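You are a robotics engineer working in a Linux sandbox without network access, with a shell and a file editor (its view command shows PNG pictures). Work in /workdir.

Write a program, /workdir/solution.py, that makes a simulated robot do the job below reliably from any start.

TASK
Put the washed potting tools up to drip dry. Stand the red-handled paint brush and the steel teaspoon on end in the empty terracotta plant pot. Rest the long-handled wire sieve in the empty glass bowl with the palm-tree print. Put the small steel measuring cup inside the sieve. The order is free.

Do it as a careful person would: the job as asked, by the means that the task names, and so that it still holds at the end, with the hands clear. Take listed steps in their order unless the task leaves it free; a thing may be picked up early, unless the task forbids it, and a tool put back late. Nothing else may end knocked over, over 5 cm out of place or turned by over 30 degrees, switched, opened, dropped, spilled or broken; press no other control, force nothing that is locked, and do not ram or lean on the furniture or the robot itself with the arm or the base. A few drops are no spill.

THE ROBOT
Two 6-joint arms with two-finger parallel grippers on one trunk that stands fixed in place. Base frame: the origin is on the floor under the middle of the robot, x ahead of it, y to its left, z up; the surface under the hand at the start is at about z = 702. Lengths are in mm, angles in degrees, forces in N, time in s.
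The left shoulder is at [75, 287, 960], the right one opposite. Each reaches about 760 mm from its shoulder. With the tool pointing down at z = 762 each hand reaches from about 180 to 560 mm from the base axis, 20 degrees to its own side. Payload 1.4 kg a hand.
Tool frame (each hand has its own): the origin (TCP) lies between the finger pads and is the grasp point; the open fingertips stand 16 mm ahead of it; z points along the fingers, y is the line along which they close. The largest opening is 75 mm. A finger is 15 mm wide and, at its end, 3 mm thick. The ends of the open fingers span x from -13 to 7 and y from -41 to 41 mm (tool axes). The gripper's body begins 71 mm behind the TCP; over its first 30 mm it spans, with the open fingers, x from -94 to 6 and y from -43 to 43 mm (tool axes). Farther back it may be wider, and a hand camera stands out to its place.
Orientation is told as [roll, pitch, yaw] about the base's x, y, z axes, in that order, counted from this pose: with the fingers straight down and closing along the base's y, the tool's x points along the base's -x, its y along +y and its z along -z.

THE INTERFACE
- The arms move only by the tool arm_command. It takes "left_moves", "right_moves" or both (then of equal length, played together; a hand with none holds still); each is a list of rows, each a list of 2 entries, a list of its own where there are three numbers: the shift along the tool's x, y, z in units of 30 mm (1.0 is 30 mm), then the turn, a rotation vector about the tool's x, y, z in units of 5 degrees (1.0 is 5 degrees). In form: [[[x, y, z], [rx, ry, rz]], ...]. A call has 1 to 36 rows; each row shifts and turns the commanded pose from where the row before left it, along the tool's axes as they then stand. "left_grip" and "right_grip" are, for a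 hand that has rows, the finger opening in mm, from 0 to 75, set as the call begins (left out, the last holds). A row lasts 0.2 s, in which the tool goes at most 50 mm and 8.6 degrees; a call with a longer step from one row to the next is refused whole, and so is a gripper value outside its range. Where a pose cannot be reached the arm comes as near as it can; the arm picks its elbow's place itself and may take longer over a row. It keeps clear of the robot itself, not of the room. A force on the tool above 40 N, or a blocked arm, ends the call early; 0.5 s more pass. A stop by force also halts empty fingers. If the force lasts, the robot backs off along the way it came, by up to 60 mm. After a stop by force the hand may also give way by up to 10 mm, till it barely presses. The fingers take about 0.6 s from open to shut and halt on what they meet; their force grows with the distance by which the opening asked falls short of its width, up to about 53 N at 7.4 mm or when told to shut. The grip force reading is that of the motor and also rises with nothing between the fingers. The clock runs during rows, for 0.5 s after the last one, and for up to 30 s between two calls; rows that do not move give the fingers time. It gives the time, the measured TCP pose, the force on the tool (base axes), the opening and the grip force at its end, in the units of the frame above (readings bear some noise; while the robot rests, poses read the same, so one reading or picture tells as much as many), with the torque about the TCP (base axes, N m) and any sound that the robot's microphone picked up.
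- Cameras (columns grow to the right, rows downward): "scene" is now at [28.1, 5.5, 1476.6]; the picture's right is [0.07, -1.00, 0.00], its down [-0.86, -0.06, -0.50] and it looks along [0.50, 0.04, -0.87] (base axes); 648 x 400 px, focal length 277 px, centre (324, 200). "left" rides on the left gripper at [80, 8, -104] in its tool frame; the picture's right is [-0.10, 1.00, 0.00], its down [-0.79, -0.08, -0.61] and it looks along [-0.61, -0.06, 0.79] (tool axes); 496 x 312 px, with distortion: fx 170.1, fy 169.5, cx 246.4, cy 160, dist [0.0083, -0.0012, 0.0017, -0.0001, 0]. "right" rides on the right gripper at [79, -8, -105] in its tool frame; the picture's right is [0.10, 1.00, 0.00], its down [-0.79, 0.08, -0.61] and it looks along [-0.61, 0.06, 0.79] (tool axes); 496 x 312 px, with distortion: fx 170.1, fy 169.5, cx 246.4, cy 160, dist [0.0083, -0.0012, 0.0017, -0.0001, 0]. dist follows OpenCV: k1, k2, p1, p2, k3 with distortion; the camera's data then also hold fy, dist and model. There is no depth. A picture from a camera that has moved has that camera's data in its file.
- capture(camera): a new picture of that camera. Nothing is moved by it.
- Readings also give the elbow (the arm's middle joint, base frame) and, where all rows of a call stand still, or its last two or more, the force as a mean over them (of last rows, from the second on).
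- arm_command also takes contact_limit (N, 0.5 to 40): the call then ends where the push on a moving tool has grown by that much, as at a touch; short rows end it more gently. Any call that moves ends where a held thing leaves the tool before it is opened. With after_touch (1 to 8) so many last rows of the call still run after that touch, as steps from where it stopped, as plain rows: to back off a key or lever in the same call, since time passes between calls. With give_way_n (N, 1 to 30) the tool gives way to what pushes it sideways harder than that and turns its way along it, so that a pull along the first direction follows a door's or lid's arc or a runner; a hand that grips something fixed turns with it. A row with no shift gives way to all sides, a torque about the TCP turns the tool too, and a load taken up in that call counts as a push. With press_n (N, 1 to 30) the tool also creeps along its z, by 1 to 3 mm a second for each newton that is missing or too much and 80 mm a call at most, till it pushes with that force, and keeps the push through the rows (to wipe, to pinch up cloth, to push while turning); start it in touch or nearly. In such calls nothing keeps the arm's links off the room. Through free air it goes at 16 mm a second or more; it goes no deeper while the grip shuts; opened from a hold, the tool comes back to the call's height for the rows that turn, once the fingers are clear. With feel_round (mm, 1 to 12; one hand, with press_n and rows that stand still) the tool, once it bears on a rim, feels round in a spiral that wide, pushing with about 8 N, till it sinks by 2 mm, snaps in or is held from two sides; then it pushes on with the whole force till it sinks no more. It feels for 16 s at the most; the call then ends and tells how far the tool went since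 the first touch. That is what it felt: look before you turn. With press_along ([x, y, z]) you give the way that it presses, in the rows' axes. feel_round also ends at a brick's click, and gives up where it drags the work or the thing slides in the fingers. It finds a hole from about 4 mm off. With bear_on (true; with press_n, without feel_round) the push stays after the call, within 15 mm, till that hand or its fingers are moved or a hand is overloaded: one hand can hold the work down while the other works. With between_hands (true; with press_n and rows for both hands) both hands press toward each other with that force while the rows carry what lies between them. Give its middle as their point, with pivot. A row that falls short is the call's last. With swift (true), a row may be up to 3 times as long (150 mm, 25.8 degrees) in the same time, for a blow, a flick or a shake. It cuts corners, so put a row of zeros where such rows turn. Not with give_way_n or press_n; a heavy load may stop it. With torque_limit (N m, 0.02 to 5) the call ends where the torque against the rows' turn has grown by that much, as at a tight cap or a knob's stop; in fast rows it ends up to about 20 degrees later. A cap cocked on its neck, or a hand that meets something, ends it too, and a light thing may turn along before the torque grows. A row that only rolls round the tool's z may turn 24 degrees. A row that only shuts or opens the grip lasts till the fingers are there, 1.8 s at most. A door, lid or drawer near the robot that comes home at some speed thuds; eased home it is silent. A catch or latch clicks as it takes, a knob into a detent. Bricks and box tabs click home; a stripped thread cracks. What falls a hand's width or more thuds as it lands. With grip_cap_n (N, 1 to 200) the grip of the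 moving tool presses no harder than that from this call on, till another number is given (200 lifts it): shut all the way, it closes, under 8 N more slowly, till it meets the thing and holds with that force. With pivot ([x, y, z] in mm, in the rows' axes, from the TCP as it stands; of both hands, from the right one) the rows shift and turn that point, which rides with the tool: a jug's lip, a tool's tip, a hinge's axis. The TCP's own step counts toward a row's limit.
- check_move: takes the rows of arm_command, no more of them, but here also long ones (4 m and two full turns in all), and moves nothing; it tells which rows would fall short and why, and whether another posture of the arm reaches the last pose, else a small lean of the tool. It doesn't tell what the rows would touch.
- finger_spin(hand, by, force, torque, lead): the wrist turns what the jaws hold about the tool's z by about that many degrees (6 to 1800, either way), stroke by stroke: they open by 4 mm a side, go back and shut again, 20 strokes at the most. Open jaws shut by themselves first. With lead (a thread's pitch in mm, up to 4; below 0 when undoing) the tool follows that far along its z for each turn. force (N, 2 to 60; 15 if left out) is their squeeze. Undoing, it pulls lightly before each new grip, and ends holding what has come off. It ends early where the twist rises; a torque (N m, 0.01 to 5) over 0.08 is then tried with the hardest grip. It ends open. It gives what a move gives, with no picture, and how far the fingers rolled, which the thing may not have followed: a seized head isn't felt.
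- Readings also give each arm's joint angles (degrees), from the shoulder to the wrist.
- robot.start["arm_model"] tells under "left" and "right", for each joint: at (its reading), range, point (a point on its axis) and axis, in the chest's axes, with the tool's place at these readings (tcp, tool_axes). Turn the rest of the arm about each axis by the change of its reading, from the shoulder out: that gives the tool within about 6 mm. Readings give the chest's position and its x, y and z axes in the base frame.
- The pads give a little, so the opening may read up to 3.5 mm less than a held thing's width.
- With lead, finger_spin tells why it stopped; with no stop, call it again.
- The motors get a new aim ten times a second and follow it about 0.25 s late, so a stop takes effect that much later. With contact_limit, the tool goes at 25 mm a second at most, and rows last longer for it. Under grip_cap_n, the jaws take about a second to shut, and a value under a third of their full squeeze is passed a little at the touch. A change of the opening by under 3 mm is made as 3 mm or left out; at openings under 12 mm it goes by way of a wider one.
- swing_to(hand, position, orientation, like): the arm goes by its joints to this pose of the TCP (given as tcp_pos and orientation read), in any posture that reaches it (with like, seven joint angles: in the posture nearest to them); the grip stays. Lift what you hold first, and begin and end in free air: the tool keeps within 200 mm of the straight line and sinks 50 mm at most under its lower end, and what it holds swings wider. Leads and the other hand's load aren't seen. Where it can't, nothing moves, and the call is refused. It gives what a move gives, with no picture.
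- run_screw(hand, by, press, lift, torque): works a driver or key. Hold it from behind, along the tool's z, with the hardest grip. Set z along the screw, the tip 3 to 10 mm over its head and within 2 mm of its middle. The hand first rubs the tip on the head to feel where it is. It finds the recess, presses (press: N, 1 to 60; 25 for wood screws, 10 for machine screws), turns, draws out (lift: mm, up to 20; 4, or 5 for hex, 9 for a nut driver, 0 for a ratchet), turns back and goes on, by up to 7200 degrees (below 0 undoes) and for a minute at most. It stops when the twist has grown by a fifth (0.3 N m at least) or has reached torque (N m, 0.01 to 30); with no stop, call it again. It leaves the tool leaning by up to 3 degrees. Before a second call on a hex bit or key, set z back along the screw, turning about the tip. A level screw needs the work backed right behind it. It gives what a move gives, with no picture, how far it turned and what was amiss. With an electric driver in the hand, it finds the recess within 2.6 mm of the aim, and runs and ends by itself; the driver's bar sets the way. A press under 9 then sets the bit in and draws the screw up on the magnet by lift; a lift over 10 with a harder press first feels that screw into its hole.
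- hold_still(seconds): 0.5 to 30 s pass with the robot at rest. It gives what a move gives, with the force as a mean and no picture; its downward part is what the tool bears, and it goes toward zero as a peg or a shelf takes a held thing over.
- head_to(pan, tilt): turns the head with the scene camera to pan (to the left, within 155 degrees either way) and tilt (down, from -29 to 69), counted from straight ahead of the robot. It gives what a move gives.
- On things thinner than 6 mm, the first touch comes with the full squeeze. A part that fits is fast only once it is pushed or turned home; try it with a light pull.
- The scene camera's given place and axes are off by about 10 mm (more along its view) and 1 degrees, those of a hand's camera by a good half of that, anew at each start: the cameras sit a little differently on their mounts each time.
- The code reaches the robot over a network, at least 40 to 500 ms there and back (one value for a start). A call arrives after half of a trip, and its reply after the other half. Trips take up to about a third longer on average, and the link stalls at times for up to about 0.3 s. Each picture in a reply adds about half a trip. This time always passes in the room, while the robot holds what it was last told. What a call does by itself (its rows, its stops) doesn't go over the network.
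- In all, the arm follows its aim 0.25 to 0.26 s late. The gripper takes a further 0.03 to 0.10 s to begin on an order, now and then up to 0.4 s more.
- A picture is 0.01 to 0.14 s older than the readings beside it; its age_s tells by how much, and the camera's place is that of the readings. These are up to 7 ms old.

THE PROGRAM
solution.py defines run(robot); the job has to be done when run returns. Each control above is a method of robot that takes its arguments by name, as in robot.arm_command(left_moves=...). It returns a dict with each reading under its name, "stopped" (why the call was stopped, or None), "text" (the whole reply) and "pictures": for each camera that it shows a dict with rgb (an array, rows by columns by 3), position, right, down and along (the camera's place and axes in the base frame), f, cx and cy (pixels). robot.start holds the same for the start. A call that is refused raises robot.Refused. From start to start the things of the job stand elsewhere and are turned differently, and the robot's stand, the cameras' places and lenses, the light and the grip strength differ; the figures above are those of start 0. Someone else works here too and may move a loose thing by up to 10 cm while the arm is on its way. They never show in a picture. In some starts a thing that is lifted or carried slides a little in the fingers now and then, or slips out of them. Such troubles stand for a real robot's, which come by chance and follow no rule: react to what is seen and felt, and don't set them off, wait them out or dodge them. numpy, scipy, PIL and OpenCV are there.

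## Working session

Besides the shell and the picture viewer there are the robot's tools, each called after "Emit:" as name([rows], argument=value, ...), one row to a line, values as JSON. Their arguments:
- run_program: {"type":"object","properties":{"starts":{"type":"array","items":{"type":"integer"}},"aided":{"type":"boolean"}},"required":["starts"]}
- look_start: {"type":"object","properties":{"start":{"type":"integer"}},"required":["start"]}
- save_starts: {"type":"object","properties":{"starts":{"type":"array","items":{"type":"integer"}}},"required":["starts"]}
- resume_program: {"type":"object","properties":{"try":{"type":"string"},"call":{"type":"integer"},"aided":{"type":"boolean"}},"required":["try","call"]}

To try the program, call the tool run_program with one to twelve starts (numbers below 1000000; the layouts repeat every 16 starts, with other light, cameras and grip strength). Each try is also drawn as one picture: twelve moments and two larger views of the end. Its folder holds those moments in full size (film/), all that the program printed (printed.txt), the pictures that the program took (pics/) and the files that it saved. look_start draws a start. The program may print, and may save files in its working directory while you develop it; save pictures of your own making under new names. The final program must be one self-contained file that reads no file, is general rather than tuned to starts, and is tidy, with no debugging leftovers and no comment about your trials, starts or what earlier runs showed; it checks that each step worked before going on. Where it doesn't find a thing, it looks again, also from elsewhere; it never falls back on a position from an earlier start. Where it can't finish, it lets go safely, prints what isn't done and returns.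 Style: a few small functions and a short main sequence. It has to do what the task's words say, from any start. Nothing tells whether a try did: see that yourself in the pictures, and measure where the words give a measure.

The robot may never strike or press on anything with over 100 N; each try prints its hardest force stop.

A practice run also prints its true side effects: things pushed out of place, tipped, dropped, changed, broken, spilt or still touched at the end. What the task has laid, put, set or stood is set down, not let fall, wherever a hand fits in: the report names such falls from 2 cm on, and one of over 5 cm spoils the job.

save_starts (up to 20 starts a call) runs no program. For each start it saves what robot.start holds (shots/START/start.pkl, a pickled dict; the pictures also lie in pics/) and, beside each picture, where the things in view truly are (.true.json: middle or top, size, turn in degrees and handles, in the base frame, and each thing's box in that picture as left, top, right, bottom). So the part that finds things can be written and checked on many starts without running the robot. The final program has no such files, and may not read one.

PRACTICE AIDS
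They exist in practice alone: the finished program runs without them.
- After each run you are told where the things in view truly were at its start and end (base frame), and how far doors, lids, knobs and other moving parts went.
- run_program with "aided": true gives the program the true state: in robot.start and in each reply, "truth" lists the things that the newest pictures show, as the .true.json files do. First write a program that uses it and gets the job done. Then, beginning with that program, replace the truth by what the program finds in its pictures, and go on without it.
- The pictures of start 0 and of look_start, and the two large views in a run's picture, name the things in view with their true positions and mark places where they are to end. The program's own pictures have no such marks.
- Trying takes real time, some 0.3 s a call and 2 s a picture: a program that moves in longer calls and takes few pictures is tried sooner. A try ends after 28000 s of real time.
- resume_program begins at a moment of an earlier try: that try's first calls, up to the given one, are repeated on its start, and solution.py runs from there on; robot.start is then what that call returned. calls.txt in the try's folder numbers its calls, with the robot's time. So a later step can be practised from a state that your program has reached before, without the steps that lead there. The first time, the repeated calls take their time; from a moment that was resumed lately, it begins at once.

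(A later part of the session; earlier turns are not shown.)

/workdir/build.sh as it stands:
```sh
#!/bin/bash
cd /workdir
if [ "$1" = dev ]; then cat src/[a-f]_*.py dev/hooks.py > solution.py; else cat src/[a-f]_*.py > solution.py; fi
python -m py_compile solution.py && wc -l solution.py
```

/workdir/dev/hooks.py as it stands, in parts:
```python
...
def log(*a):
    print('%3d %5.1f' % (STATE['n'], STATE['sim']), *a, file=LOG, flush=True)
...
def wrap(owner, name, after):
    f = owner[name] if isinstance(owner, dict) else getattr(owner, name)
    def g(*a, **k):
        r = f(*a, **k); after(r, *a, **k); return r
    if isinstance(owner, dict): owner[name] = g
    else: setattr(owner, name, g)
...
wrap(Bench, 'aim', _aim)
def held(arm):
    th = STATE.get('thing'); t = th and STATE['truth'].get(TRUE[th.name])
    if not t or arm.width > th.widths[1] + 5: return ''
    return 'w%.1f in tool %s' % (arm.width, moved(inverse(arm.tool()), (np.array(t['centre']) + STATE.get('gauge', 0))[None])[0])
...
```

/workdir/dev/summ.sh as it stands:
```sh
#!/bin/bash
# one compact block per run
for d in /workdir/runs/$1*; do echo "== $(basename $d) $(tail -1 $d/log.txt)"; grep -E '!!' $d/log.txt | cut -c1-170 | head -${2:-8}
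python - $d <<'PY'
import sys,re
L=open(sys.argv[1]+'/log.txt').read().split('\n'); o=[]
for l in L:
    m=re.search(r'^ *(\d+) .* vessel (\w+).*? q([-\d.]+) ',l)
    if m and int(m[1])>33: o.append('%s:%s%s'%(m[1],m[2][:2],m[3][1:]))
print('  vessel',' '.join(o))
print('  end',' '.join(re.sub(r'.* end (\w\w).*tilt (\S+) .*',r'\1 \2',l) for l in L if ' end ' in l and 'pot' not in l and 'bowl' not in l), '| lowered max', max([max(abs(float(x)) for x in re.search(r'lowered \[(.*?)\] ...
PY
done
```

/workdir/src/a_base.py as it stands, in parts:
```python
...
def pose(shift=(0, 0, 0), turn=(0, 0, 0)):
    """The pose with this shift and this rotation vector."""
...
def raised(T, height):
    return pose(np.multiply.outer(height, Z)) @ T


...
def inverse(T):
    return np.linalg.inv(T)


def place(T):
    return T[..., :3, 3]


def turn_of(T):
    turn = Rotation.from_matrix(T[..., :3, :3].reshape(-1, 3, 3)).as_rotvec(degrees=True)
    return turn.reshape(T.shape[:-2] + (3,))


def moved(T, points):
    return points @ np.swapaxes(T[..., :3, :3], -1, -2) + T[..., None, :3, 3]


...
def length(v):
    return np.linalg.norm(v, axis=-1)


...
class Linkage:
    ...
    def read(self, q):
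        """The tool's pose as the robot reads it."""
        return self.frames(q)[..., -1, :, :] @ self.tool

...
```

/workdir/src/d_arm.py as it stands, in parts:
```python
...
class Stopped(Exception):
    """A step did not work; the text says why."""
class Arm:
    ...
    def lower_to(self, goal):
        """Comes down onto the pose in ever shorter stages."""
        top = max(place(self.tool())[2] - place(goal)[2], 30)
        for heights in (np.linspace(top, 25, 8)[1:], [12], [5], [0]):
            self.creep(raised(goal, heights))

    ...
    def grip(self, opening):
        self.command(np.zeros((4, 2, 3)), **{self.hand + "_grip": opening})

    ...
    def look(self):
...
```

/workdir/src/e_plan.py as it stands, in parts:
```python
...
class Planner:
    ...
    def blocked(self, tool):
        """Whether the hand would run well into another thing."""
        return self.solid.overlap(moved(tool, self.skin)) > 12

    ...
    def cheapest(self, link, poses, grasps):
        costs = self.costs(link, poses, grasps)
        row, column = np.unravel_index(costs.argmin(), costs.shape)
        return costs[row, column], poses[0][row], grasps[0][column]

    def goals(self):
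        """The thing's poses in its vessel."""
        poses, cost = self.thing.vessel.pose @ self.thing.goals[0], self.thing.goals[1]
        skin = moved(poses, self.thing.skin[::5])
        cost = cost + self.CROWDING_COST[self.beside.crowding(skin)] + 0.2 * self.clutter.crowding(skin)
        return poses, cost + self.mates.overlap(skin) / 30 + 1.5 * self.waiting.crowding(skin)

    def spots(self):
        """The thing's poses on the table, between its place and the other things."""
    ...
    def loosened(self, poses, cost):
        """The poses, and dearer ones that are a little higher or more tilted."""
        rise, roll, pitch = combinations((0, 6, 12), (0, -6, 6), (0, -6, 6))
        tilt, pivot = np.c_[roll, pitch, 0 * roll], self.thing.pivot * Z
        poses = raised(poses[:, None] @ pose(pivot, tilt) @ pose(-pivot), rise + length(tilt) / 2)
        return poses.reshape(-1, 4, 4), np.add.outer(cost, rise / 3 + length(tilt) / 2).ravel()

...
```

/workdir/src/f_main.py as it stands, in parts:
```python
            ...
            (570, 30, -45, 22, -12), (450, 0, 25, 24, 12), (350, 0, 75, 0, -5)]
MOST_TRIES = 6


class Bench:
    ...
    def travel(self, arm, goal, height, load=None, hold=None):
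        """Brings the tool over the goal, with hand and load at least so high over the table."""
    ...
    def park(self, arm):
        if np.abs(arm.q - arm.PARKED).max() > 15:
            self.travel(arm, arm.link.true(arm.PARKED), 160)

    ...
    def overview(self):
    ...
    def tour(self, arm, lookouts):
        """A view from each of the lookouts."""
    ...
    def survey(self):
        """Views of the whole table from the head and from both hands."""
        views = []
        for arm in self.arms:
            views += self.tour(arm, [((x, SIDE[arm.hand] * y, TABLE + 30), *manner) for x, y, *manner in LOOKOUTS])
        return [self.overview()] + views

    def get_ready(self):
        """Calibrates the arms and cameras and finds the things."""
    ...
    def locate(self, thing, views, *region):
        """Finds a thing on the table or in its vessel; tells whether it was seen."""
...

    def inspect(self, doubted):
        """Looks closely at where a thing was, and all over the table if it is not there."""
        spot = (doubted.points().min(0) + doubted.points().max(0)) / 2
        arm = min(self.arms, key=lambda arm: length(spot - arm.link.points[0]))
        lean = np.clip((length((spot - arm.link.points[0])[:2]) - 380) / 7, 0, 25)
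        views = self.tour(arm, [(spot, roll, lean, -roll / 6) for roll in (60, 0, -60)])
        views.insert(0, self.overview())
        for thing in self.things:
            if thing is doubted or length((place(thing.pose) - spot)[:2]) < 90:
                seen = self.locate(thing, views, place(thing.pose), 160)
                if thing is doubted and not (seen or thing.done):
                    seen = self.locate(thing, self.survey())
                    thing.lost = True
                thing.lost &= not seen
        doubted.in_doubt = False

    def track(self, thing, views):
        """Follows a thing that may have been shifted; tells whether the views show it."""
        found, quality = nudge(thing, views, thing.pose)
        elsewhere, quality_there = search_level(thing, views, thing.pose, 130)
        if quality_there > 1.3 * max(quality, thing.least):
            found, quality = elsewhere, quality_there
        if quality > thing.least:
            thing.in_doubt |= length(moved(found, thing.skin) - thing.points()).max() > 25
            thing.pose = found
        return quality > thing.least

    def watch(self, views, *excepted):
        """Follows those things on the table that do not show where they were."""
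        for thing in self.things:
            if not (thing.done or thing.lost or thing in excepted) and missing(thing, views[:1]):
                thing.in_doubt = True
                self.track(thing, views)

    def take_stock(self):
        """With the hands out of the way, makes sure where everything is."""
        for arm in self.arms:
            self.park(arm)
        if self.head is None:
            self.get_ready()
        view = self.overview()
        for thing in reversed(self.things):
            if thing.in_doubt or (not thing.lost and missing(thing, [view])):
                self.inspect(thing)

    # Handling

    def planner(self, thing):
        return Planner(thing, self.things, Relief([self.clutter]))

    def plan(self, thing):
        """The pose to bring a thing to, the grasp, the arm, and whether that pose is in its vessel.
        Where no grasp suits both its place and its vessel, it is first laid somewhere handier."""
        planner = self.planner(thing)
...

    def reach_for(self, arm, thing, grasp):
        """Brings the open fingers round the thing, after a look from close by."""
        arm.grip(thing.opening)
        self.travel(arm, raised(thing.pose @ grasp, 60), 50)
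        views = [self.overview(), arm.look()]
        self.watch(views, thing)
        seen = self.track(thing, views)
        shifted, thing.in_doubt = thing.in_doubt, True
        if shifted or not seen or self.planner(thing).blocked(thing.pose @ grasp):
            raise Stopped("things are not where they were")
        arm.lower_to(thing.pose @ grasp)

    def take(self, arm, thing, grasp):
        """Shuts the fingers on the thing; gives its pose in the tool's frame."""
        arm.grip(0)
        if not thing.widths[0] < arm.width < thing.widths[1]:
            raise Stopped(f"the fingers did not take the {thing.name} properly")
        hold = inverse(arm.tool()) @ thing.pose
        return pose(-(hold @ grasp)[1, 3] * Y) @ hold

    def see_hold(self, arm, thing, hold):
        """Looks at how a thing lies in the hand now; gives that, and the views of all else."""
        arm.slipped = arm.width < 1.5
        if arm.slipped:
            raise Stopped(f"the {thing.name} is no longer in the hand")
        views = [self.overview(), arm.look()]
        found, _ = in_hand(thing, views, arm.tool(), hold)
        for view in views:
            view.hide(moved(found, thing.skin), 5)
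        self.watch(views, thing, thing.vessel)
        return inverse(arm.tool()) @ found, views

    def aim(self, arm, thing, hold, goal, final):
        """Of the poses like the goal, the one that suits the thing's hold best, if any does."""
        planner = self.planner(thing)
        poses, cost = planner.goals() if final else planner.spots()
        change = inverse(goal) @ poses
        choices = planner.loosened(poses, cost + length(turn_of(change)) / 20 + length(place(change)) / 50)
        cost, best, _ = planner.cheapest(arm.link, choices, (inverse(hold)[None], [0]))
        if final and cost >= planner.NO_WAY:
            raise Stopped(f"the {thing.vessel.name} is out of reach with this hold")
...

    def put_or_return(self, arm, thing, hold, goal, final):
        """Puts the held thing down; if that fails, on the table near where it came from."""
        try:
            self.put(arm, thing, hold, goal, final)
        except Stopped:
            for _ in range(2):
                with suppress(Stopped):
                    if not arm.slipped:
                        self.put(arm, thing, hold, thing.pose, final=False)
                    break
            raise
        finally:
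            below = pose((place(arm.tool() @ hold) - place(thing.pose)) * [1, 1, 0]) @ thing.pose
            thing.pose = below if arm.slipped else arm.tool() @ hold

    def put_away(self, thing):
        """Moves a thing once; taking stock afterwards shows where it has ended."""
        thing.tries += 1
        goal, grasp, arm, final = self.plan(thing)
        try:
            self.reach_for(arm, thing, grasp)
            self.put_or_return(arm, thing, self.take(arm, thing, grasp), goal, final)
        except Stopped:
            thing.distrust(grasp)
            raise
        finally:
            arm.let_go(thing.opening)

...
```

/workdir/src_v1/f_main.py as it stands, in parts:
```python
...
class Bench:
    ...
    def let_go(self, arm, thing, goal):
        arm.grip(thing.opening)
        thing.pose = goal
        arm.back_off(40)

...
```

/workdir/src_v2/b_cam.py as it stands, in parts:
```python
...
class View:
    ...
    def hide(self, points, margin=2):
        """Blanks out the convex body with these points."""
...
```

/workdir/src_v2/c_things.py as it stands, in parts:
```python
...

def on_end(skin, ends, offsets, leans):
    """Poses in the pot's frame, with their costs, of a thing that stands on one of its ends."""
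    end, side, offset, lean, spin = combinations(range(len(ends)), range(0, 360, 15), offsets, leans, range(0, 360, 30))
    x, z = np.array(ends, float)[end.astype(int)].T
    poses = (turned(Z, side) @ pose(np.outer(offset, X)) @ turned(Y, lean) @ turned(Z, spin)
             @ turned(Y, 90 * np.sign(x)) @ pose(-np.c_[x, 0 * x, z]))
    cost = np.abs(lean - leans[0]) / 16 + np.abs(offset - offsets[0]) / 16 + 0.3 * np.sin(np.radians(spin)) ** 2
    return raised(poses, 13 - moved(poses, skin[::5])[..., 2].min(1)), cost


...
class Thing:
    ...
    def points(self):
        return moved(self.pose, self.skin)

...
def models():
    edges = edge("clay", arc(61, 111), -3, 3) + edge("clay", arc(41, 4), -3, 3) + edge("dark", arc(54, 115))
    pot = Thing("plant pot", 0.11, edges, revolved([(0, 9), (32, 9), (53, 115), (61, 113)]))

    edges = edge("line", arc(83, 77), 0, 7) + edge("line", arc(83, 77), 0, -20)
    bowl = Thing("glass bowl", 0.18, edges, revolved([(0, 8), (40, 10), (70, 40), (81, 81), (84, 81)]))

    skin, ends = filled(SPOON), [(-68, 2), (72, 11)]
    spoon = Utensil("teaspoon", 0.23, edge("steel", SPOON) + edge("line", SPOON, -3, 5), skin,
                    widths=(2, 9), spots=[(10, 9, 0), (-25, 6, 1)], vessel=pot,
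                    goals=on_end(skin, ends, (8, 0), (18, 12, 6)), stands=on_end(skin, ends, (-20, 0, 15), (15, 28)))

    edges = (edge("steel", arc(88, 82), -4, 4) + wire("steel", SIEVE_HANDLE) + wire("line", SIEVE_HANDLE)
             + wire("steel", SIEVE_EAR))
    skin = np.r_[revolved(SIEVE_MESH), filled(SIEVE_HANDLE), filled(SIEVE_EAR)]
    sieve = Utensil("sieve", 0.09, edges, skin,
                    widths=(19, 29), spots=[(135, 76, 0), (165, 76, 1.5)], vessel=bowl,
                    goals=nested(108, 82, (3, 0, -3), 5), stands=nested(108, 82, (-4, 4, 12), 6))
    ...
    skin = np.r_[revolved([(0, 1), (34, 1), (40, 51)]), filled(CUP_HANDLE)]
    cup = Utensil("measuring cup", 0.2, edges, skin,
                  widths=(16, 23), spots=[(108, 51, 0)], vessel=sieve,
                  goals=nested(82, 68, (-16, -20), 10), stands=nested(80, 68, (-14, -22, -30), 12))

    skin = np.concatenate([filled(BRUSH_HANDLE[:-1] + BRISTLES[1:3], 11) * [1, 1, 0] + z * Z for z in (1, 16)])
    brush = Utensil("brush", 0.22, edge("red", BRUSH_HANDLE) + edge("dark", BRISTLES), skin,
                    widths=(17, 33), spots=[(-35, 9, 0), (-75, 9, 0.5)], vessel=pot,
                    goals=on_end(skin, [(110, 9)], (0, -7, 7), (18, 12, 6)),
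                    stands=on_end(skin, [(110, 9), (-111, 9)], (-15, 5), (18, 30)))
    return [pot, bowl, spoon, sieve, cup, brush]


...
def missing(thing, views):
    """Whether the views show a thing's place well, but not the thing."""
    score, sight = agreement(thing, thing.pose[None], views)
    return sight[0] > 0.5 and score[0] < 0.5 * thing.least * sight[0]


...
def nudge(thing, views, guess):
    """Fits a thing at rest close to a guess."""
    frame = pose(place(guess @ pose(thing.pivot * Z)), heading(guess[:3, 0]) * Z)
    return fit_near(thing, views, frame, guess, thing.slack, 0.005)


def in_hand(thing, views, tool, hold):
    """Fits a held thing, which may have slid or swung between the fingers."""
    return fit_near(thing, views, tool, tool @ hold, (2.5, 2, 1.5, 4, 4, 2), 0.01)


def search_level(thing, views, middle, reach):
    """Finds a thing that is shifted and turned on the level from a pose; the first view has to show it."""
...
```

Emit:
run_program(starts=[38,35,28,30,40,41,48,52], aided=true)

```text
start 38: the program ran to its end; ended at 453 s after 174 calls; force stops 0; side effects: none; picture: runs/013_start38/film.png
truly, at the start (base frame, mm): paint brush middle [370.0, -180.0, 710.0], turned -90.0 degrees; clay plant pot middle [528.0, -222.0, 759.0], turned -41.0 degrees; teaspoon middle [420.0, 20.0, 709.0], turned -90.0 degrees; sieve middle [500.0, 230.0, 748.0], turned 0.0 degrees; medium palm-print bowl middle [570.0, 0.0, 742.0], turned -90.0 degrees; measuring cup middle [310.0, 39.0, 728.0], turned -67.0 degrees; left table drawer middle [455.0, 157.0, 597.0], slid to 0.0 (shut 0.0, open 300.0)
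truly, at the end (base frame, mm): paint brush middle [526.0, -187.0, 812.0], turned -95.0 degrees; clay plant pot middle [528.0, -222.0, 759.0], turned -41.0 degrees; teaspoon middle [548.0, -201.0, 776.0], turned 36.0 degrees; sieve middle [570.0, 62.0, 775.0], turned 89.0 degrees; medium palm-print bowl middle [570.0, 0.0, 742.0], turned -90.0 degrees; measuring cup middle [524.0, -29.0, 779.0], turned -152.0 degrees; flour scoop middle [320.0, -500.0, 723.0], turned -90.0 degrees; wooden spoon middle [420.0, -500.0, 710.0], turned -90.0 degrees; small nursery pot middle [330.0, -730.0, 744.0], turned -90.0 degrees; kitchen scale tare button middle [549.0, -530.0, 721.0], slid to -0.0 (shut 0.0, open 2.0)
truly, parts that move: left table drawer slides from 0 (shut) to 300 (open) mm: 0 at the start, 0 to 0 on the way, 0 at the end; kitchen scale tare button slides from 0 (shut) to 2 (open) mm: -0 at the start, -0 to -0 on the way, -0 at the end; right table drawer slides from 0 (shut) to 300 (open) mm: 0 at the start, 0 to 0 on the way, 0 at the end

start 35: the program ran to its end; ended at 507 s after 214 calls; force stops 0; side effects: none; picture: runs/013_start35/film.png
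truly, at the start (base frame, mm): paint brush middle [368.0, -189.0, 710.0], turned -121.0 degrees; clay plant pot middle [559.0, -240.0, 759.0], turned -162.0 degrees; teaspoon middle [470.0, 20.0, 709.0], turned -90.0 degrees; sieve middle [468.0, 224.0, 748.0], turned -1.0 degrees; medium palm-print bowl middle [620.0, 0.0, 742.0], turned -90.0 degrees; measuring cup middle [341.0, 34.0, 728.0], turned -85.0 degrees
truly, at the end (base frame, mm): paint brush middle [591.0, -255.0, 819.0], turned 170.0 degrees; clay plant pot middle [559.0, -240.0, 759.0], turned -162.0 degrees; teaspoon middle [571.0, -238.0, 768.0], turned 20.0 degrees; sieve middle [574.0, -41.0, 774.0], turned -138.0 degrees; medium palm-print bowl middle [620.0, 0.0, 742.0], turned -90.0 degrees; measuring cup middle [570.0, -4.0, 774.0], turned -170.0 degrees; flour scoop middle [370.0, -500.0, 723.0], turned -90.0 degrees; wooden spoon middle [470.0, -500.0, 710.0], turned -90.0 degrees; small nursery pot middle [380.0, -730.0, 744.0], turned -90.0 degrees
truly, parts that move: left table drawer slides from 0 (shut) to 300 (open) mm: 0 at the start, 0 to 0 on the way, 0 at the end; right table drawer slides from 0 (shut) to 300 (open) mm: 0 at the start, 0 to 0 on the way, 0 at the end; kitchen scale tare button slides from 0 (shut) to 2 (open) mm: -0 at the start, -0 to -0 on the way, -0 at the end

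start 28: the program ran to its end; ended at 554 s after 214 calls; force stops 0; side effects: none; picture: runs/013_start28/film.png
truly, at the start (base frame, mm): paint brush middle [302.0, -203.0, 710.0], turned -119.0 degrees; clay plant pot middle [498.0, -198.0, 759.0], turned 92.0 degrees; teaspoon middle [376.0, -6.0, 709.0], turned 67.0 degrees; sieve middle [450.0, 230.0, 748.0], turned 0.0 degrees; medium palm-print bowl middle [520.0, 0.0, 742.0], turned -90.0 degrees; measuring cup middle [265.0, 20.0, 728.0], turned 101.0 degrees
truly, at the end (base frame, mm): paint brush middle [524.0, -221.0, 808.0], turned 137.0 degrees; clay plant pot middle [498.0, -198.0, 759.0], turned 92.0 degrees; teaspoon middle [518.0, -222.0, 775.0], turned 127.0 degrees; sieve middle [535.0, 61.0, 776.0], turned 76.0 degrees; medium palm-print bowl middle [520.0, 0.0, 742.0], turned -90.0 degrees; measuring cup middle [474.0, 28.0, 777.0], turned 144.0 degrees; flour scoop middle [270.0, -500.0, 723.0], turned -90.0 degrees; wooden spoon middle [370.0, -500.0, 710.0], turned -90.0 degrees; small nursery pot middle [280.0, -730.0, 744.0], turned -90.0 degrees; plain glass tumbler middle [565.0, 475.0, 745.0], turned -20.0 degrees
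truly, parts that move: kitchen scale tare button slides from 0 (shut) to 2 (open) mm: -0 at the start, -0 to -0 on the way, -0 at the end; right table drawer slides from 0 (shut) to 300 (open) mm: 0 at the start, 0 to 0 on the way, 0 at the end; left table drawer slides from 0 (shut) to 300 (open) mm: 0 at the start, 0 to 0 on the way, 0 at the end
A step failed: things are not where they were
A step failed: things are not where they were

start 30: the program ran to its end; ended at 549 s after 187 calls; force stops 0; side effects: none; picture: runs/013_start30/film.png
truly, at the start (base frame, mm): paint brush middle [351.0, -162.0, 710.0], turned 102.0 degrees; clay plant pot middle [487.0, -125.0, 759.0], turned -91.0 degrees; teaspoon middle [420.0, 70.0, 709.0], turned -90.0 degrees; sieve middle [392.0, 349.0, 748.0], turned 79.0 degrees; medium palm-print bowl middle [570.0, 50.0, 742.0], turned -90.0 degrees; measuring cup middle [323.0, 59.0, 728.0], turned -68.0 degrees; left table drawer middle [455.0, 207.0, 597.0], slid to 0.0 (shut 0.0, open 300.0)
truly, at the end (base frame, mm): paint brush middle [497.0, -88.0, 806.0], turned -105.0 degrees; clay plant pot middle [487.0, -125.0, 759.0], turned -91.0 degrees; teaspoon middle [501.0, -143.0, 771.0], turned 1.0 degrees; sieve middle [562.0, 111.0, 775.0], turned 94.0 degrees; medium palm-print bowl middle [569.0, 49.0, 742.0], turned -88.0 degrees; measuring cup middle [619.0, 19.0, 779.0], turned -31.0 degrees; flour scoop middle [320.0, -450.0, 723.0], turned -90.0 degrees; small nursery pot middle [330.0, -680.0, 744.0], turned -90.0 degrees; wooden spoon middle [420.0, -450.0, 710.0], turned -90.0 degrees; kitchen scale tare button middle [549.0, -480.0, 721.0], slid to -0.0 (shut 0.0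, open 2.0)
truly, parts that move: left table drawer slides from 0 (shut) to 300 (open) mm: 0 at the start, 0 to 0 on the way, 0 at the end; kitchen scale tare button slides from 0 (shut) to 2 (open) mm: -0 at the start, -0 to -0 on the way, -0 at the end; right table drawer slides from 0 (shut) to 300 (open) mm: 0 at the start, 0 to 0 on the way, 0 at the end

start 40: the program ran to its end; ended at 550 s after 239 calls; force stops 0; side effects: none; picture: runs/013_start40/film.png
truly, at the start (base frame, mm): paint brush middle [457.0, -206.0, 710.0], turned 79.0 degrees; clay plant pot middle [603.0, -231.0, 759.0], turned -129.0 degrees; teaspoon middle [520.0, 43.0, 709.0], turned 81.0 degrees; sieve middle [505.0, 259.0, 748.0], turned -13.0 degrees; medium palm-print bowl middle [670.0, 0.0, 742.0], turned -90.0 degrees; measuring cup middle [430.0, 8.0, 728.0], turned -90.0 degrees; flour scoop middle [420.0, -500.0, 723.0], turned -90.0 degrees; wooden spoon middle [520.0, -500.0, 710.0], turned -90.0 degrees; small nursery pot middle [430.0, -730.0, 744.0], turned -90.0 degrees
truly, at the end (base frame, mm): paint brush middle [641.0, -232.0, 808.0], turned 175.0 degrees; clay plant pot middle [603.0, -231.0, 759.0], turned -129.0 degrees; teaspoon middle [634.0, -240.0, 775.0], turned 160.0 degrees; sieve middle [616.0, 33.0, 776.0], turned 148.0 degrees; medium palm-print bowl middle [670.0, 0.0, 742.0], turned -90.0 degrees; measuring cup middle [616.0, -13.0, 775.0], turned -159.0 degrees; flour scoop middle [420.0, -500.0, 723.0], turned -90.0 degrees; small nursery pot middle [430.0, -730.0, 744.0], turned -90.0 degrees; wooden spoon middle [520.0, -500.0, 710.0], turned -90.0 degrees
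truly, parts that move: left table drawer slides from 0 (shut) to 300 (open) mm: 0 at the start, 0 to 0 on the way, 0 at the end; right table drawer slides from 0 (shut) to 300 (open) mm: 0 at the start, 0 to 0 on the way, 0 at the end; kitchen scale tare button slides from 0 (shut) to 2 (open) mm: -0 at the start, -0 to -0 on the way, -0 at the end

start 41: the program ran to its end; ended at 447 s after 176 calls; force stops 0; side effects: none; picture: runs/013_start41/film.png
truly, at the start (base frame, mm): paint brush middle [369.0, -221.0, 710.0], turned -101.0 degrees; clay plant pot middle [526.0, -188.0, 759.0], turned -20.0 degrees; teaspoon middle [409.0, 19.0, 709.0], turned 82.0 degrees; sieve middle [500.0, 230.0, 748.0], turned 0.0 degrees; medium palm-print bowl middle [570.0, 0.0, 742.0], turned -90.0 degrees; measuring cup middle [330.0, 8.0, 728.0], turned -90.0 degrees
truly, at the end (base frame, mm): paint brush middle [552.0, -210.0, 808.0], turned 139.0 degrees; clay plant pot middle [526.0, -188.0, 759.0], turned -20.0 degrees; teaspoon middle [545.0, -212.0, 775.0], turned 130.0 degrees; sieve middle [568.0, 62.0, 774.0], turned 91.0 degrees; medium palm-print bowl middle [570.0, 0.0, 742.0], turned -90.0 degrees; measuring cup middle [517.0, -12.0, 778.0], turned -163.0 degrees; flour scoop middle [320.0, -500.0, 723.0], turned -90.0 degrees; wooden spoon middle [420.0, -500.0, 710.0], turned -90.0 degrees; small nursery pot middle [330.0, -730.0, 744.0], turned -90.0 degrees; kitchen scale tare button middle [549.0, -530.0, 721.0], slid to -0.0 (shut 0.0, open 2.0)
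truly, parts that move: kitchen scale tare button slides from 0 (shut) to 2 (open) mm: -0 at the start, -0 to -0 on the way, -0 at the end; left table drawer slides from 0 (shut) to 300 (open) mm: 0 at the start, 0 to 0 on the way, 0 at the end; right table drawer slides from 0 (shut) to 300 (open) mm: 0 at the start, 0 to 0 on the way, 0 at the end

start 48: the program ran to its end; ended at 554 s after 220 calls; force stops 0; side effects: none; picture: runs/013_start48/film.png
truly, at the start (base frame, mm): paint brush middle [303.0, -252.0, 710.0], turned -88.0 degrees; clay plant pot middle [480.0, -293.0, 759.0], turned -70.0 degrees; teaspoon middle [378.0, -4.0, 709.0], turned 84.0 degrees; sieve middle [388.0, 296.0, 748.0], turned 99.0 degrees; medium palm-print bowl middle [520.0, -50.0, 742.0], turned -90.0 degrees; measuring cup middle [272.0, -10.0, 728.0], turned 68.0 degrees; left table drawer middle [405.0, 107.0, 597.0], slid to 0.0 (shut 0.0, open 300.0)
truly, at the end (base frame, mm): paint brush middle [518.0, -288.0, 807.0], turned -175.0 degrees; clay plant pot middle [480.0, -293.0, 759.0], turned -70.0 degrees; teaspoon middle [504.0, -320.0, 779.0], turned -58.0 degrees; sieve middle [471.0, -11.0, 775.0], turned 139.0 degrees; medium palm-print bowl middle [520.0, -50.0, 742.0], turned -90.0 degrees; measuring cup middle [473.0, -43.0, 774.0], turned 168.0 degrees; flour scoop middle [270.0, -550.0, 723.0], turned -90.0 degrees; wooden spoon middle [370.0, -550.0, 710.0], turned -90.0 degrees; small nursery pot middle [280.0, -780.0, 744.0], turned -90.0 degrees; kitchen scale tare button middle [499.0, -580.0, 721.0], slid to -0.0 (shut 0.0, open 2.0); right table drawer middle [405.0, -488.0, 597.0], slid to 0.0 (shut 0.0,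 open 300.0)
truly, parts that move: left table drawer slides from 0 (shut) to 300 (open) mm: 0 at the start, 0 to 0 on the way, 0 at the end; kitchen scale tare button slides from 0 (shut) to 2 (open) mm: -0 at the start, -0 to -0 on the way, -0 at the end; right table drawer slides from 0 (shut) to 300 (open) mm: 0 at the start, 0 to 0 on the way, 0 at the end
A step failed: stopped in row 7 (right hand): the held thing left the tool; the commanded pose is now the measured one

start 52: the program ran to its end; ended at 475 s after 194 calls; force stops 0; side effects: none; picture: runs/013_start52/film.png
truly, at the start (base frame, mm): paint brush middle [340.0, -209.0, 710.0], turned -63.0 degrees; clay plant pot middle [527.0, -208.0, 759.0], turned -143.0 degrees; teaspoon middle [430.0, 33.0, 709.0], turned 81.0 degrees; sieve middle [500.0, 230.0, 748.0], turned 0.0 degrees; medium palm-print bowl middle [570.0, 0.0, 742.0], turned -90.0 degrees; measuring cup middle [304.0, 27.0, 728.0], turned -70.0 degrees; left table drawer middle [455.0, 157.0, 597.0], slid to 0.0 (shut 0.0, open 300.0)
truly, at the end (base frame, mm): paint brush middle [563.0, -221.0, 807.0], turned 158.0 degrees; clay plant pot middle [527.0, -208.0, 759.0], turned -144.0 degrees; teaspoon middle [545.0, -243.0, 778.0], turned 132.0 degrees; sieve middle [565.0, 63.0, 776.0], turned 94.0 degrees; medium palm-print bowl middle [570.0, 0.0, 742.0], turned -90.0 degrees; measuring cup middle [514.0, -12.0, 778.0], turned -164.0 degrees; flour scoop middle [320.0, -500.0, 723.0], turned -90.0 degrees; wooden spoon middle [420.0, -500.0, 710.0], turned -90.0 degrees; small nursery pot middle [330.0, -730.0, 744.0], turned -90.0 degrees; kitchen scale tare button middle [549.0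, -530.0, 721.0], slid to -0.0 (shut 0.0, open 2.0)
truly, parts that move: left table drawer slides from 0 (shut) to 300 (open) mm: 0 at the start, 0 to 0 on the way, 0 at the end; kitchen scale tare button slides from 0 (shut) to 2 (open) mm: -0 at the start, -0 to -0 on the way, -0 at the end; right table drawer slides from 0 (shut) to 300 (open) mm: 0 at the start, 0 to 0 on the way, 0 at the end
```

```bash
cd /workdir; dev/summ.sh 013 8
```

```text
== 013_start28 214 553.2 cpu 63
100 280.2 !! missing teaspoon 0.11/1.00
206 531.1 !! missing teaspoon 0.08/1.00
  vessel 68:te.15 108:te.18 141:si.29 173:si.23 173:me.24 206:te.15 206:br.38 214:te.15 214:br.35
  end br 61 te 69 me 15 si 3 | lowered max 2.4 | F max 12.0
== 013_start30 187 548.2 cpu 64
 38 149.8 !! moved measuring cup [323.0, 59.0, 728.0] -> [339.0, -38.0, 728.0] tcps [422.  60. 752.] [ 207. -476.  998.]
 45 159.3 !! missing measuring cup 0.02/0.99
118 343.7 !! missing glass bowl -0.01/0.56
121 352.9 !! missing glass bowl -0.05/0.63
168 487.5 !! moved teaspoon [508.0, -142.0, 775.0] -> [501.0, -143.0, 771.0] tcps [ 208.  479. 1002.] [496. -86. 855.]
179 522.3 !! missing teaspoon 0.05/1.00
  vessel 74:te.18 106:si.21 138:si.25 138:me.22 146:si.26 146:me.22 179:te.16 179:br.33 187:te.18 187:br.28
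  end br 59 te 66 me 18 si 4 | lowered max 3.6 | F max 11.0
== 013_start35 214 506.9 cpu 60
100 255.8 !! missing teaspoon 0.08/1.00
173 415.9 !! missing teaspoon 0.10/1.00
  vessel 66:te.17 108:te.17 140:si.29 173:si.25 173:me.20 181:te.18 214:te.14 214:br.35
  end br 64 te 52 me 14 si 1 | lowered max 3.9 | F max 11.0
== 013_start38 174 452.9 cpu 59
166 431.0 !! missing teaspoon 0.11/1.00
  vessel 66:te.23 99:si.21 133:si.21 133:me.25 166:te.14 166:br.35 174:te.12 174:br.37
  end br 63 te 67 me 18 si 2 | lowered max 7.2 | F max 12.0
== 013_start40 239 549.8 cpu 69
220 502.7 !! moved teaspoon [628.0, -242.0, 774.0] -> [634.0, -240.0, 775.0] tcps [ 207.  476. 1002.] [ 629. -246.  858.]
231 529.5 !! missing teaspoon -0.03/1.00
  vessel 98:te.29 165:si.26 198:si.26 198:me.14 231:te.13 231:br.34 239:te.13 239:br.32
  end br 59 te 70 me 13 si 3 | lowered max 4.0 | F max 12.0
== 013_start41 176 446.8 cpu 52
168 425.4 !! missing teaspoon 0.11/1.00
  vessel 67:te.22 100:si.26 135:si.25 135:me.19 168:te.17 168:br.28 176:te.15 176:br.25
  end br 61 te 69 me 18 si 2 | lowered max 5.2 | F max 12.0
== 013_start48 220 553.5 cpu 72
 76 226.0 !! arm_command stopped in row 7 (right hand): the held thing left the tool; the commanded pose is now the []
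  vessel 121:te.23 153:si.28 187:si.29 187:me.24 220:te.18 220:br.38
  end br 59 te 75 me 13 si 4 | lowered max 3.9 | F max 10.0
== 013_start52 194 474.4 cpu 56
100 258.3 !! missing teaspoon 0.10/1.00
144 355.1 !! missing teaspoon 0.01/1.00
186 453.8 !! missing teaspoon 0.02/1.00
  vessel 67:te.17 100:si.30 108:te.16 144:si.25 144:me.17 152:te.15 186:te.13 186:br.38 194:te.13 194:br.34
  end br 59 te 78 me 17 si 2 | lowered max 2.2 | F max 12.0
```

View /workdir/runs/013_start35/film.png

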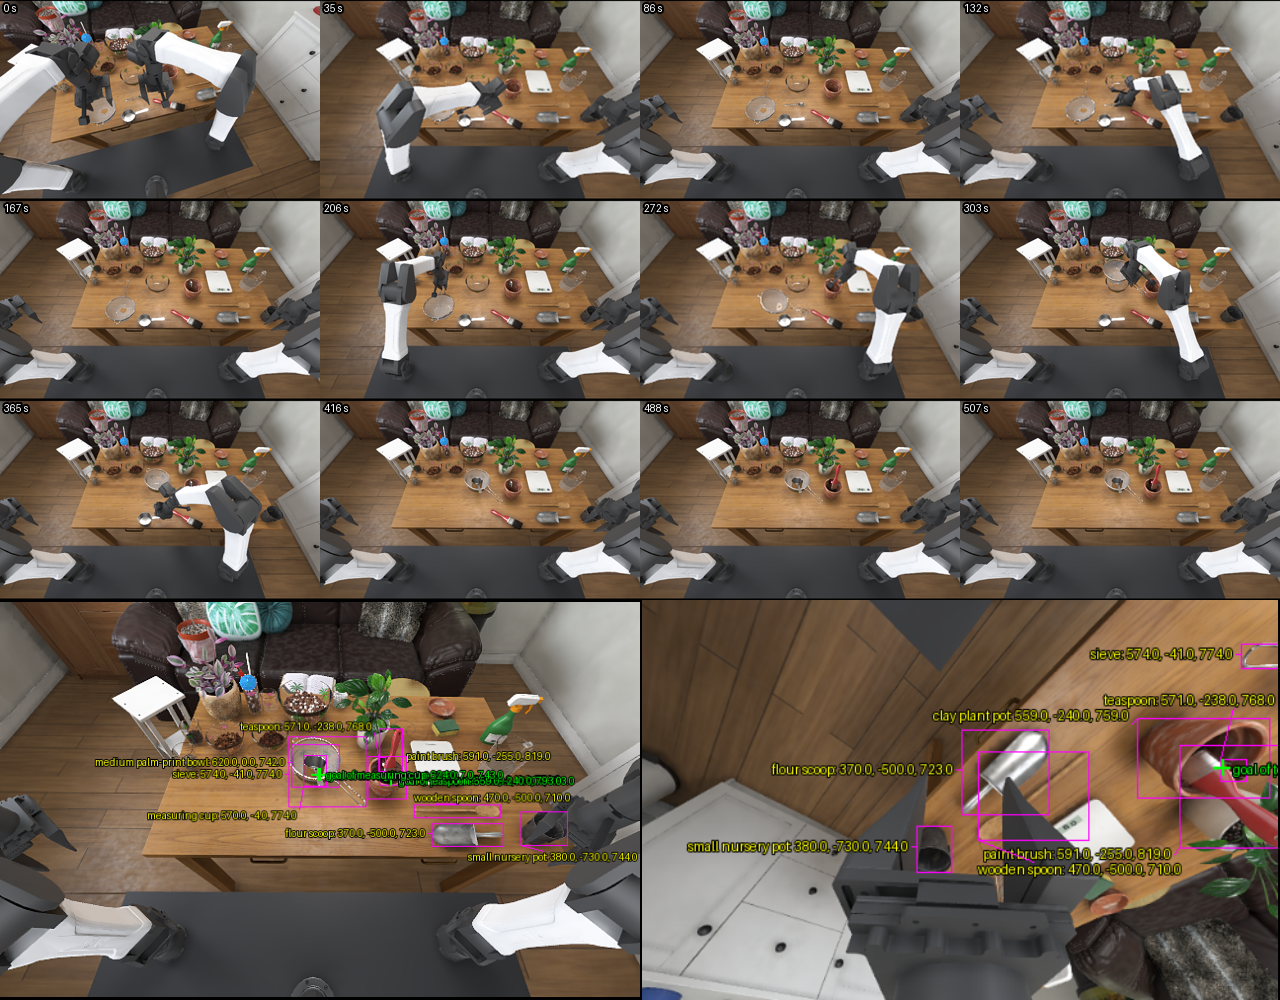

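```bash
cd /workdir && cat > dev/spoonend.py <<'E'
import sys,glob,re
for d in sorted(sum([glob.glob('/workdir/runs/%s*'%a) for a in sys.argv[1:]],[])):
    L=open(d+'/log.txt').read().split('\n')
    iv=[i for i,l in enumerate(L) if ' vessel teaspoon' in l and int(l.split()[0])>40 and 'TRUE' in l and int(re.search(r'tilt (\d+) foot',l)[1])>30]
    if not iv: continue
    i=iv[0]; P=[l for l in L[:i] if ' plan teaspoon' in l][-1]; H=[l for l in L[:i] if ' hand teaspoon' in l][-1]; W=[l for l in L[:i] if ' lowered' in l][-1]
    print(d[14:],re.search(r'(left|right) cost \S+ grasp x\S+ tilt \S+',P)[0],'| held',re.search(r'yaw \S+ tilt \d+ (?=foot)',H)[0],re.search(r'lowered \[.*?\]',W)[0],'| then',re.search(r'yaw \S+ tilt \d+ foot.*',L[i])[0],'| end',[l.split('tilt')[1] for l in L if ' end teaspoon' in l],[l.split('tilt')[1] for l in L if ' end brush' in l])
E
python dev/spoonend.py 007 012 013 | sed -E 's/ +/ /g'
```

```text
007_start0 right cost 2.7 grasp x12 tilt -30 | held yaw 26.0 tilt 71 lowered [-3. 0.4 -1. ] | then yaw 28.0 tilt 67 foot [709.0, 843.0] | end [' 67 [709.0, 844.0]'] [' 65 [708.0, 914.0]']
007_start12 left cost 4.6 grasp x-26 tilt 20 | held yaw 132.0 tilt 76 lowered [ 0.2 -0.2 -1.7] | then yaw 138.0 tilt 66 foot [706.0, 840.0] | end [' 82 [704.0, 844.0]'] [' 62 [707.0, 910.0]']
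007_start13 right cost 3.6 grasp x12 tilt -30 | held yaw 52.0 tilt 66 lowered [-4.1 0.8 -3.8] | then yaw 50.0 tilt 62 foot [708.0, 840.0] | end [' 62 [705.0, 836.0]'] [' 64 [707.0, 914.0]']
007_start14 left cost 9.8 grasp x6 tilt 10 | held yaw -53.0 tilt 67 lowered [ 0.7 -1.1 0.6] | then yaw -52.0 tilt 67 foot [709.0, 843.0] | end [' 68 [709.0, 844.0]'] [' 65 [708.0, 915.0]']
007_start8 right cost 6.5 grasp x-26 tilt 20 | held yaw -161.0 tilt 77 lowered [1.3 1. 1.9] | then yaw -161.0 tilt 69 foot [706.0, 843.0] | end [' 69 [706.0, 842.0]'] [' 61 [707.0, 909.0]']
007_start9 left cost 5.3 grasp x-24 tilt 10 | held yaw 130.0 tilt 77 lowered [ 0.4 -0.1 -0.5] | then yaw 131.0 tilt 70 foot [707.0, 843.0] | end [' 73 [707.0, 845.0]'] [' 59 [707.0, 906.0]']
012_start28 left cost 4.5 grasp x-26 tilt 20 | held yaw 129.0 tilt 72 lowered [-1.7 0.3 -1.9] | then yaw 121.0 tilt 70 foot [706.0, 844.0] | end [' 69 [707.0, 843.0]'] [' 61 [707.0, 909.0]']
012_start29 right cost 3.5 grasp x12 tilt -30 | held yaw -64.0 tilt 67 lowered [-1.7 0.4 -3.7] | then yaw -58.0 tilt 65 foot [708.0, 842.0] | end [' 71 [709.0, 846.0]'] [' 119 [707.0, 908.0]']
012_start30 left cost 6.6 grasp x-24 tilt 10 | held yaw 130.0 tilt 78 lowered [-1.5 -0.1 -2.8] | then yaw 114.0 tilt 72 foot [707.0, 845.0] | end [' 78 [706.0, 848.0]'] [' 60 [707.0, 907.0]']
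012_start31 left cost 4.8 grasp x10 tilt -20 | held yaw -42.0 tilt 70 lowered [ 0.3 -2. 2.6] | then yaw -36.0 tilt 50 foot [708.0, 825.0] | end [' 57 [707.0, 834.0]'] [' 66 [708.0, 916.0]']
012_start33 right cost 5.4 grasp x-26 tilt 20 | held yaw 144.0 tilt 78 lowered [-0.8 -0.3 -1.1] | then yaw 138.0 tilt 68 foot [706.0, 842.0] | end [' 70 [707.0, 843.0]'] [' 60 [707.0, 908.0]']
012_start35 right cost 3.3 grasp x12 tilt -30 | held yaw -67.0 tilt 70 lowered [1.1 0. 0.4] | then yaw -86.0 tilt 68 foot [707.0, 845.0] | end [' 69 [707.0, 845.0]'] [' 62 [707.0, 915.0]']
012_start36 left cost 5.9 grasp x-27 tilt 20 | held yaw 109.0 tilt 85 lowered [ 0.2 -0. 4.9] | then yaw 105.0 tilt 69 foot [707.0, 843.0] | end [' 69 [706.0, 843.0]'] [' 60 [707.0, 911.0]']
012_start38 right cost 8.4 grasp x14 tilt -10 | held yaw -5.0 tilt 66 lowered [2. 0. 2.5] | then yaw -3.0 tilt 52 foot [706.0, 827.0] | end [' 52 [706.0, 827.0]'] [' 0 [702.0, 719.0]']
013_start28 left cost 4.5 grasp x-26 tilt 20 | held yaw 129.0 tilt 73 lowered [-0.6 0.7 -1.9] | then yaw 123.0 tilt 70 foot [707.0, 844.0] | end [' 69 [706.0, 843.0]'] [' 61 [707.0, 909.0]']
013_start30 left cost 9.7 grasp x7 tilt 0 | held yaw -45.0 tilt 68 lowered [-0.9 -0.1 0.4] | then yaw -38.0 tilt 65 foot [709.0, 842.0] | end [' 66 [704.0, 838.0]'] [' 59 [707.0, 904.0]']
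013_start35 right cost 6.2 grasp x13 tilt -30 | held yaw 22.0 tilt 65 lowered [0.2 0. 0.9] | then yaw 20.0 tilt 50 foot [708.0, 824.0] | end [' 52 [708.0, 827.0]'] [' 64 [714.0, 924.0]']
013_start38 right cost 8.7 grasp x14 tilt -10 | held yaw 43.0 tilt 67 lowered [-1.2 1.2 -1.6] | then yaw 36.0 tilt 67 foot [708.0, 844.0] | end [' 67 [708.0, 844.0]'] [' 63 [707.0, 916.0]']
013_start40 right cost 4.6 grasp x-26 tilt 20 | held yaw 168.0 tilt 74 lowered [-2.6 -1.3 -4. ] | then yaw 157.0 tilt 66 foot [706.0, 841.0] | end [' 70 [707.0, 843.0]'] [' 59 [707.0, 908.0]']
013_start41 left cost 5.8 grasp x-24 tilt 10 | held yaw 119.0 tilt 78 lowered [ 1.5 -1.3 5.2] | then yaw 131.0 tilt 69 foot [706.0, 843.0] | end [' 69 [707.0, 843.0]'] [' 61 [707.0, 909.0]']
013_start48 right cost 4.9 grasp x12 tilt -30 | held yaw -51.0 tilt 81 lowered [-0.1 -0.4 0.5] | then yaw -59.0 tilt 72 foot [708.0, 847.0] | end [' 75 [708.0, 849.0]'] [' 59 [707.0, 907.0]']
013_start52 left cost 5.9 grasp x-27 tilt 20 | held yaw 133.0 tilt 84 lowered [ 0.4 -0.5 2.2] | then yaw 131.0 tilt 76 foot [707.0, 847.0] | end [' 78 [708.0, 848.0]'] [' 59 [707.0, 906.0]']
```

```bash
cd /workdir && python - <<'E'
def sub(f,a,b):
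    s=open(f).read(); assert s.count(a)==1,(f,a,s.count(a)); open(f,'w').write(s.replace(a,b))
f='src/c_things.py'
sub(f,'def on_end(skin, ends, offsets, leans):','def on_end(skin, ends, offsets, leans, floor=8):')
sub(f,'return raised(poses, 13 - moved','return raised(poses, floor - moved')
sub(f,'(0, -7, 7), (18, 12, 6)),','(0, -7, 7), (18, 12, 6), floor=12),')
sub(f,'spots=[(10, 9, 0), (-25, 6, 1)]','spots=[(10, 9, 0.5), (-25, 6, 0)]')
f='src/f_main.py'
s=open(f).read()
i,j=s.index('    def inspect'),s.index('    # Handling')
s=s[:i]+'''    def inspect(self, doubted):
        """Looks closely at where a thing was, and all over the table if it is not there."""
        spot = (doubted.points().min(0) + doubted.points().max(0)) / 2
        arm = min(self.arms, key=lambda arm: length(spot - arm.link.points[0]))
        lean = np.clip((length((spot - arm.link.points[0])[:2]) - 380) / 7, 0, 25)
        views = self.tour(arm, [(spot, roll, lean, -roll / 6) for roll in (60, 0, -60)])
        views.insert(0, self.overview())
        for thing in self.things:
            if thing is doubted or length((place(thing.pose) - spot)[:2]) < 90:
                if self.locate(thing, views, place(thing.pose), 160):
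                    thing.in_doubt = thing.lost = False
        if doubted.in_doubt and not doubted.done:
            doubted.lost = not self.locate(doubted, self.survey())
        doubted.in_doubt = False

    def track(self, thing, views):
        """Follows a thing that may have been shifted; gives how far, and infinity if it is gone."""
        found, quality = nudge(thing, views, thing.pose)
        elsewhere, quality_there = search_level(thing, views, thing.pose, 130)
        if quality_there > 1.3 * max(quality, thing.least):
            found, quality = elsewhere, quality_there
        if quality > thing.least:
            shift, thing.pose = length(moved(found, thing.skin) - thing.points()).max(), found
        else:
            shift = np.inf if missing(thing, views) else 0
        thing.in_doubt |= shift > SHIFTED
        return shift

    def watch(self, views, *excepted):
        """Follows those things on the table that do not show where they were."""
        for thing in self.things:
            if not (thing.done or thing.lost or thing in excepted) and missing(thing, views[:1]):
                self.track(thing, views)

    def take_stock(self):
        """With the hands out of the way, makes sure where everything is."""
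        for arm in self.arms:
            self.park(arm)
        if self.head is None:
            self.get_ready()
        view = self.overview()
        for thing in self.things:
            thing.in_doubt |= not thing.lost and missing(thing, [view])
        for thing in reversed(self.things):
            if thing.in_doubt:
                self.inspect(thing)

'''+s[j:]
i,j=s.index('    def reach_for'),s.index('    def put_or_return(')
s=s[:i]+'''    def reach_for(self, arm, thing, grasp):
        """Brings the open fingers round the thing, after a look from close by."""
        arm.grip(thing.opening)
        self.travel(arm, raised(thing.pose @ grasp, 60), 50)
        views = [self.overview(), arm.look()]
        self.watch(views, thing)
        if self.track(thing, views) > SHIFTED or self.planner(thing).blocked(thing.pose @ grasp):
            raise Stopped("things are not where they were")
        arm.lower_to(thing.pose @ grasp)

    def take(self, arm, thing, grasp):
        """Shuts the fingers on the thing; gives its pose in the tool's frame."""
        arm.grip(0)
        hold = inverse(arm.tool()) @ thing.pose
        shift = self.track(thing, [self.overview(), arm.look()])
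        if shift > 2 * SHIFTED or not thing.widths[0] < arm.width < thing.widths[1]:
            raise Stopped(f"the fingers did not take the {thing.name} properly")
        return inverse(arm.tool()) @ thing.pose if shift > SHIFTED / 2 else pose(-(hold @ grasp)[1, 3] * Y) @ hold

    def look_round(self, arm, thing, hold):
        """Gives how a held thing lies in the hand now, and how far its vessel has been shifted."""
        arm.slipped = arm.width < 1.5
        if arm.slipped:
            raise Stopped(f"the {thing.name} is no longer in the hand")
        views = [self.overview(), arm.look()]
        found, _ = in_hand(thing, views, arm.tool(), hold)
        for view in views:
            view.hide(moved(found, thing.skin), 5)
        self.watch(views, thing, thing.vessel)
        return inverse(arm.tool()) @ found, self.track(thing.vessel, views)

    def aim(self, arm, thing, hold, goal, final):
        """Of the poses like the goal, the one that suits the thing's hold best, if any does."""
        planner = self.planner(thing)
        poses, cost = planner.goals() if final else planner.spots()
        change = inverse(goal) @ poses
        choices = planner.loosened(poses, cost + length(turn_of(change)) / 20 + length(place(change)) / 50)
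        cost, best, _ = planner.cheapest(arm.link, choices, (inverse(hold)[None], [0]))
        if final and cost >= planner.NO_WAY:
            raise Stopped(f"the {thing.vessel.name} is out of reach with this hold")
        return best if cost < planner.NO_WAY else goal

    def line_up(self, arm, thing, hold, goal, final):
        """Carries the thing over its goal and aims anew till little changes; gives hold and goal."""
        for _ in range(4):
            tool = goal @ inverse(hold)
            self.travel(arm, tool, 30, thing, hold)
            hold, shift = self.look_round(arm, thing, hold)
            if final and shift == np.inf:
                raise Stopped(f"the {thing.vessel.name} is not where it was")
            goal = self.aim(arm, thing, hold, goal, final)
            change = inverse(tool) @ goal @ inverse(hold)
            if length(place(change)) < SHIFTED and length(turn_of(change)) < 10:
                break
        self.travel(arm, goal @ inverse(hold), 30, thing, hold)
        return hold, goal

    def put(self, arm, thing, hold, goal, final):
        """Lifts the thing and lowers it onto its goal; once more if the vessel has gone meanwhile."""
        self.travel(arm, raised(arm.tool(), 50), 30, thing, hold)
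        hold, _ = self.look_round(arm, thing, hold)
        for _ in range(2):
            hold, goal = self.line_up(arm, thing, hold, goal, final)
            arm.lower_to(goal @ inverse(hold))
            if not final or self.look_round(arm, thing, hold)[1] < SHIFTED:
                break

'''+s[j:]
open(f,'w').write(s)
sub(f,'MOST_TRIES = 6\n','MOST_TRIES = 6\nSHIFTED = 25  # a thing that is found farther than this from its place has been moved\n')
sub(f,'''            arm.let_go(thing.opening)''','''            thing.in_doubt = True
            arm.let_go(thing.opening)''')
sub('dev/hooks.py','''def held(arm):''','''def _track(r, b, th, views): log('!! shift' if r > 25 else 'shift', th.name, '%.0f' % r)
wrap(Bench, 'track', _track)
def held(arm):''')
E
./build.sh dev; cd dev; python tplan.py 0 1 2 3 4 5 6 7 8 9 10 11 12 13 14 15 | sed -E 's/\|(\(\w+\) via )?si.*//'
```

```text
1138 solution.py
 0 |sp l 8.2 x -27 t 20 c -8 h -25 p 65 
 1 |sp r 4.9 x -26 t 20 c -0 h -25 p 58 
 2 |sp l 3.2 x -26 t 20 c -0 h -65 p 58 
 3 |sp r 7.5 x  13 t-30 c -8 h   3 p 43 
 4 |sp l 5.0 x -24 t 10 c -0 h -53 p 68 
 5 |sp r 2.8 x -26 t 20 c -0 h  38 p 58 
 6 |(9) via sp r 8.9 x -20 t-10 c  0 h 120 p 10[412. -13.] |sp r 3.2 x -26 t 20 c -0 h  64 p 58 
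 7 |sp r 4.8 x -30 t 30 c -8 h  20 p 54 
 8 |(32) via sp l11.7 x  14 t-10 c  0 h 100 p 10[508.  76.] |sp r 3.8 x -26 t 20 c -0 h   7 p 58 
 9 |sp l 4.4 x -24 t 10 c -0 h -50 p 68 
10 |sp r 7.2 x  13 t-30 c  8 h -27 p 43 
11 |sp l 5.6 x -24 t 10 c -0 h -55 p 68 
12 |sp l 4.3 x -26 t 20 c -0 h -43 p 58 
13 |(32) via sp l10.2 x -18 t-20 c  0 h 100 p 20[469.   1.] |sp r 2.9 x -26 t 20 c -0 h  55 p 58 
14 |(31) via sp l 9.5 x -28 t  0 c  0 h-100 p  0[410.  37.] |sp l 4.1 x -26 t 20 c -0 h -31 p 58 
15 |sp l 5.2 x  10 t-20 c  0 h -55 p 52 
```

```bash
cd /workdir && python - <<'E'
def sub(f,a,b):
    s=open(f).read(); assert s.count(a)==1,(f,a,s.count(a)); open(f,'w').write(s.replace(a,b))
f='src/f_main.py'
s=open(f).read()
i,j=s.index('    def take(self'),s.index('    def look_round(')
s=s[:i]+'''    def take(self, arm, thing, grasp):
        """Shuts the fingers on the thing; gives its pose in the tool's frame."""
        arm.grip(0)
        gone = self.track(thing, [self.overview(), arm.look()]) == np.inf
        hold = inverse(arm.tool()) @ thing.pose
        miss = place(hold @ grasp)
        if gone or length(miss) > SHIFTED or not thing.widths[0] < arm.width < thing.widths[1]:
            raise Stopped(f"the fingers did not take the {thing.name} properly")
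        return pose(-miss[1] * Y) @ hold

'''+s[j:]
open(f,'w').write(s)
E
./build.sh dev
```

```text
1139 solution.py
```

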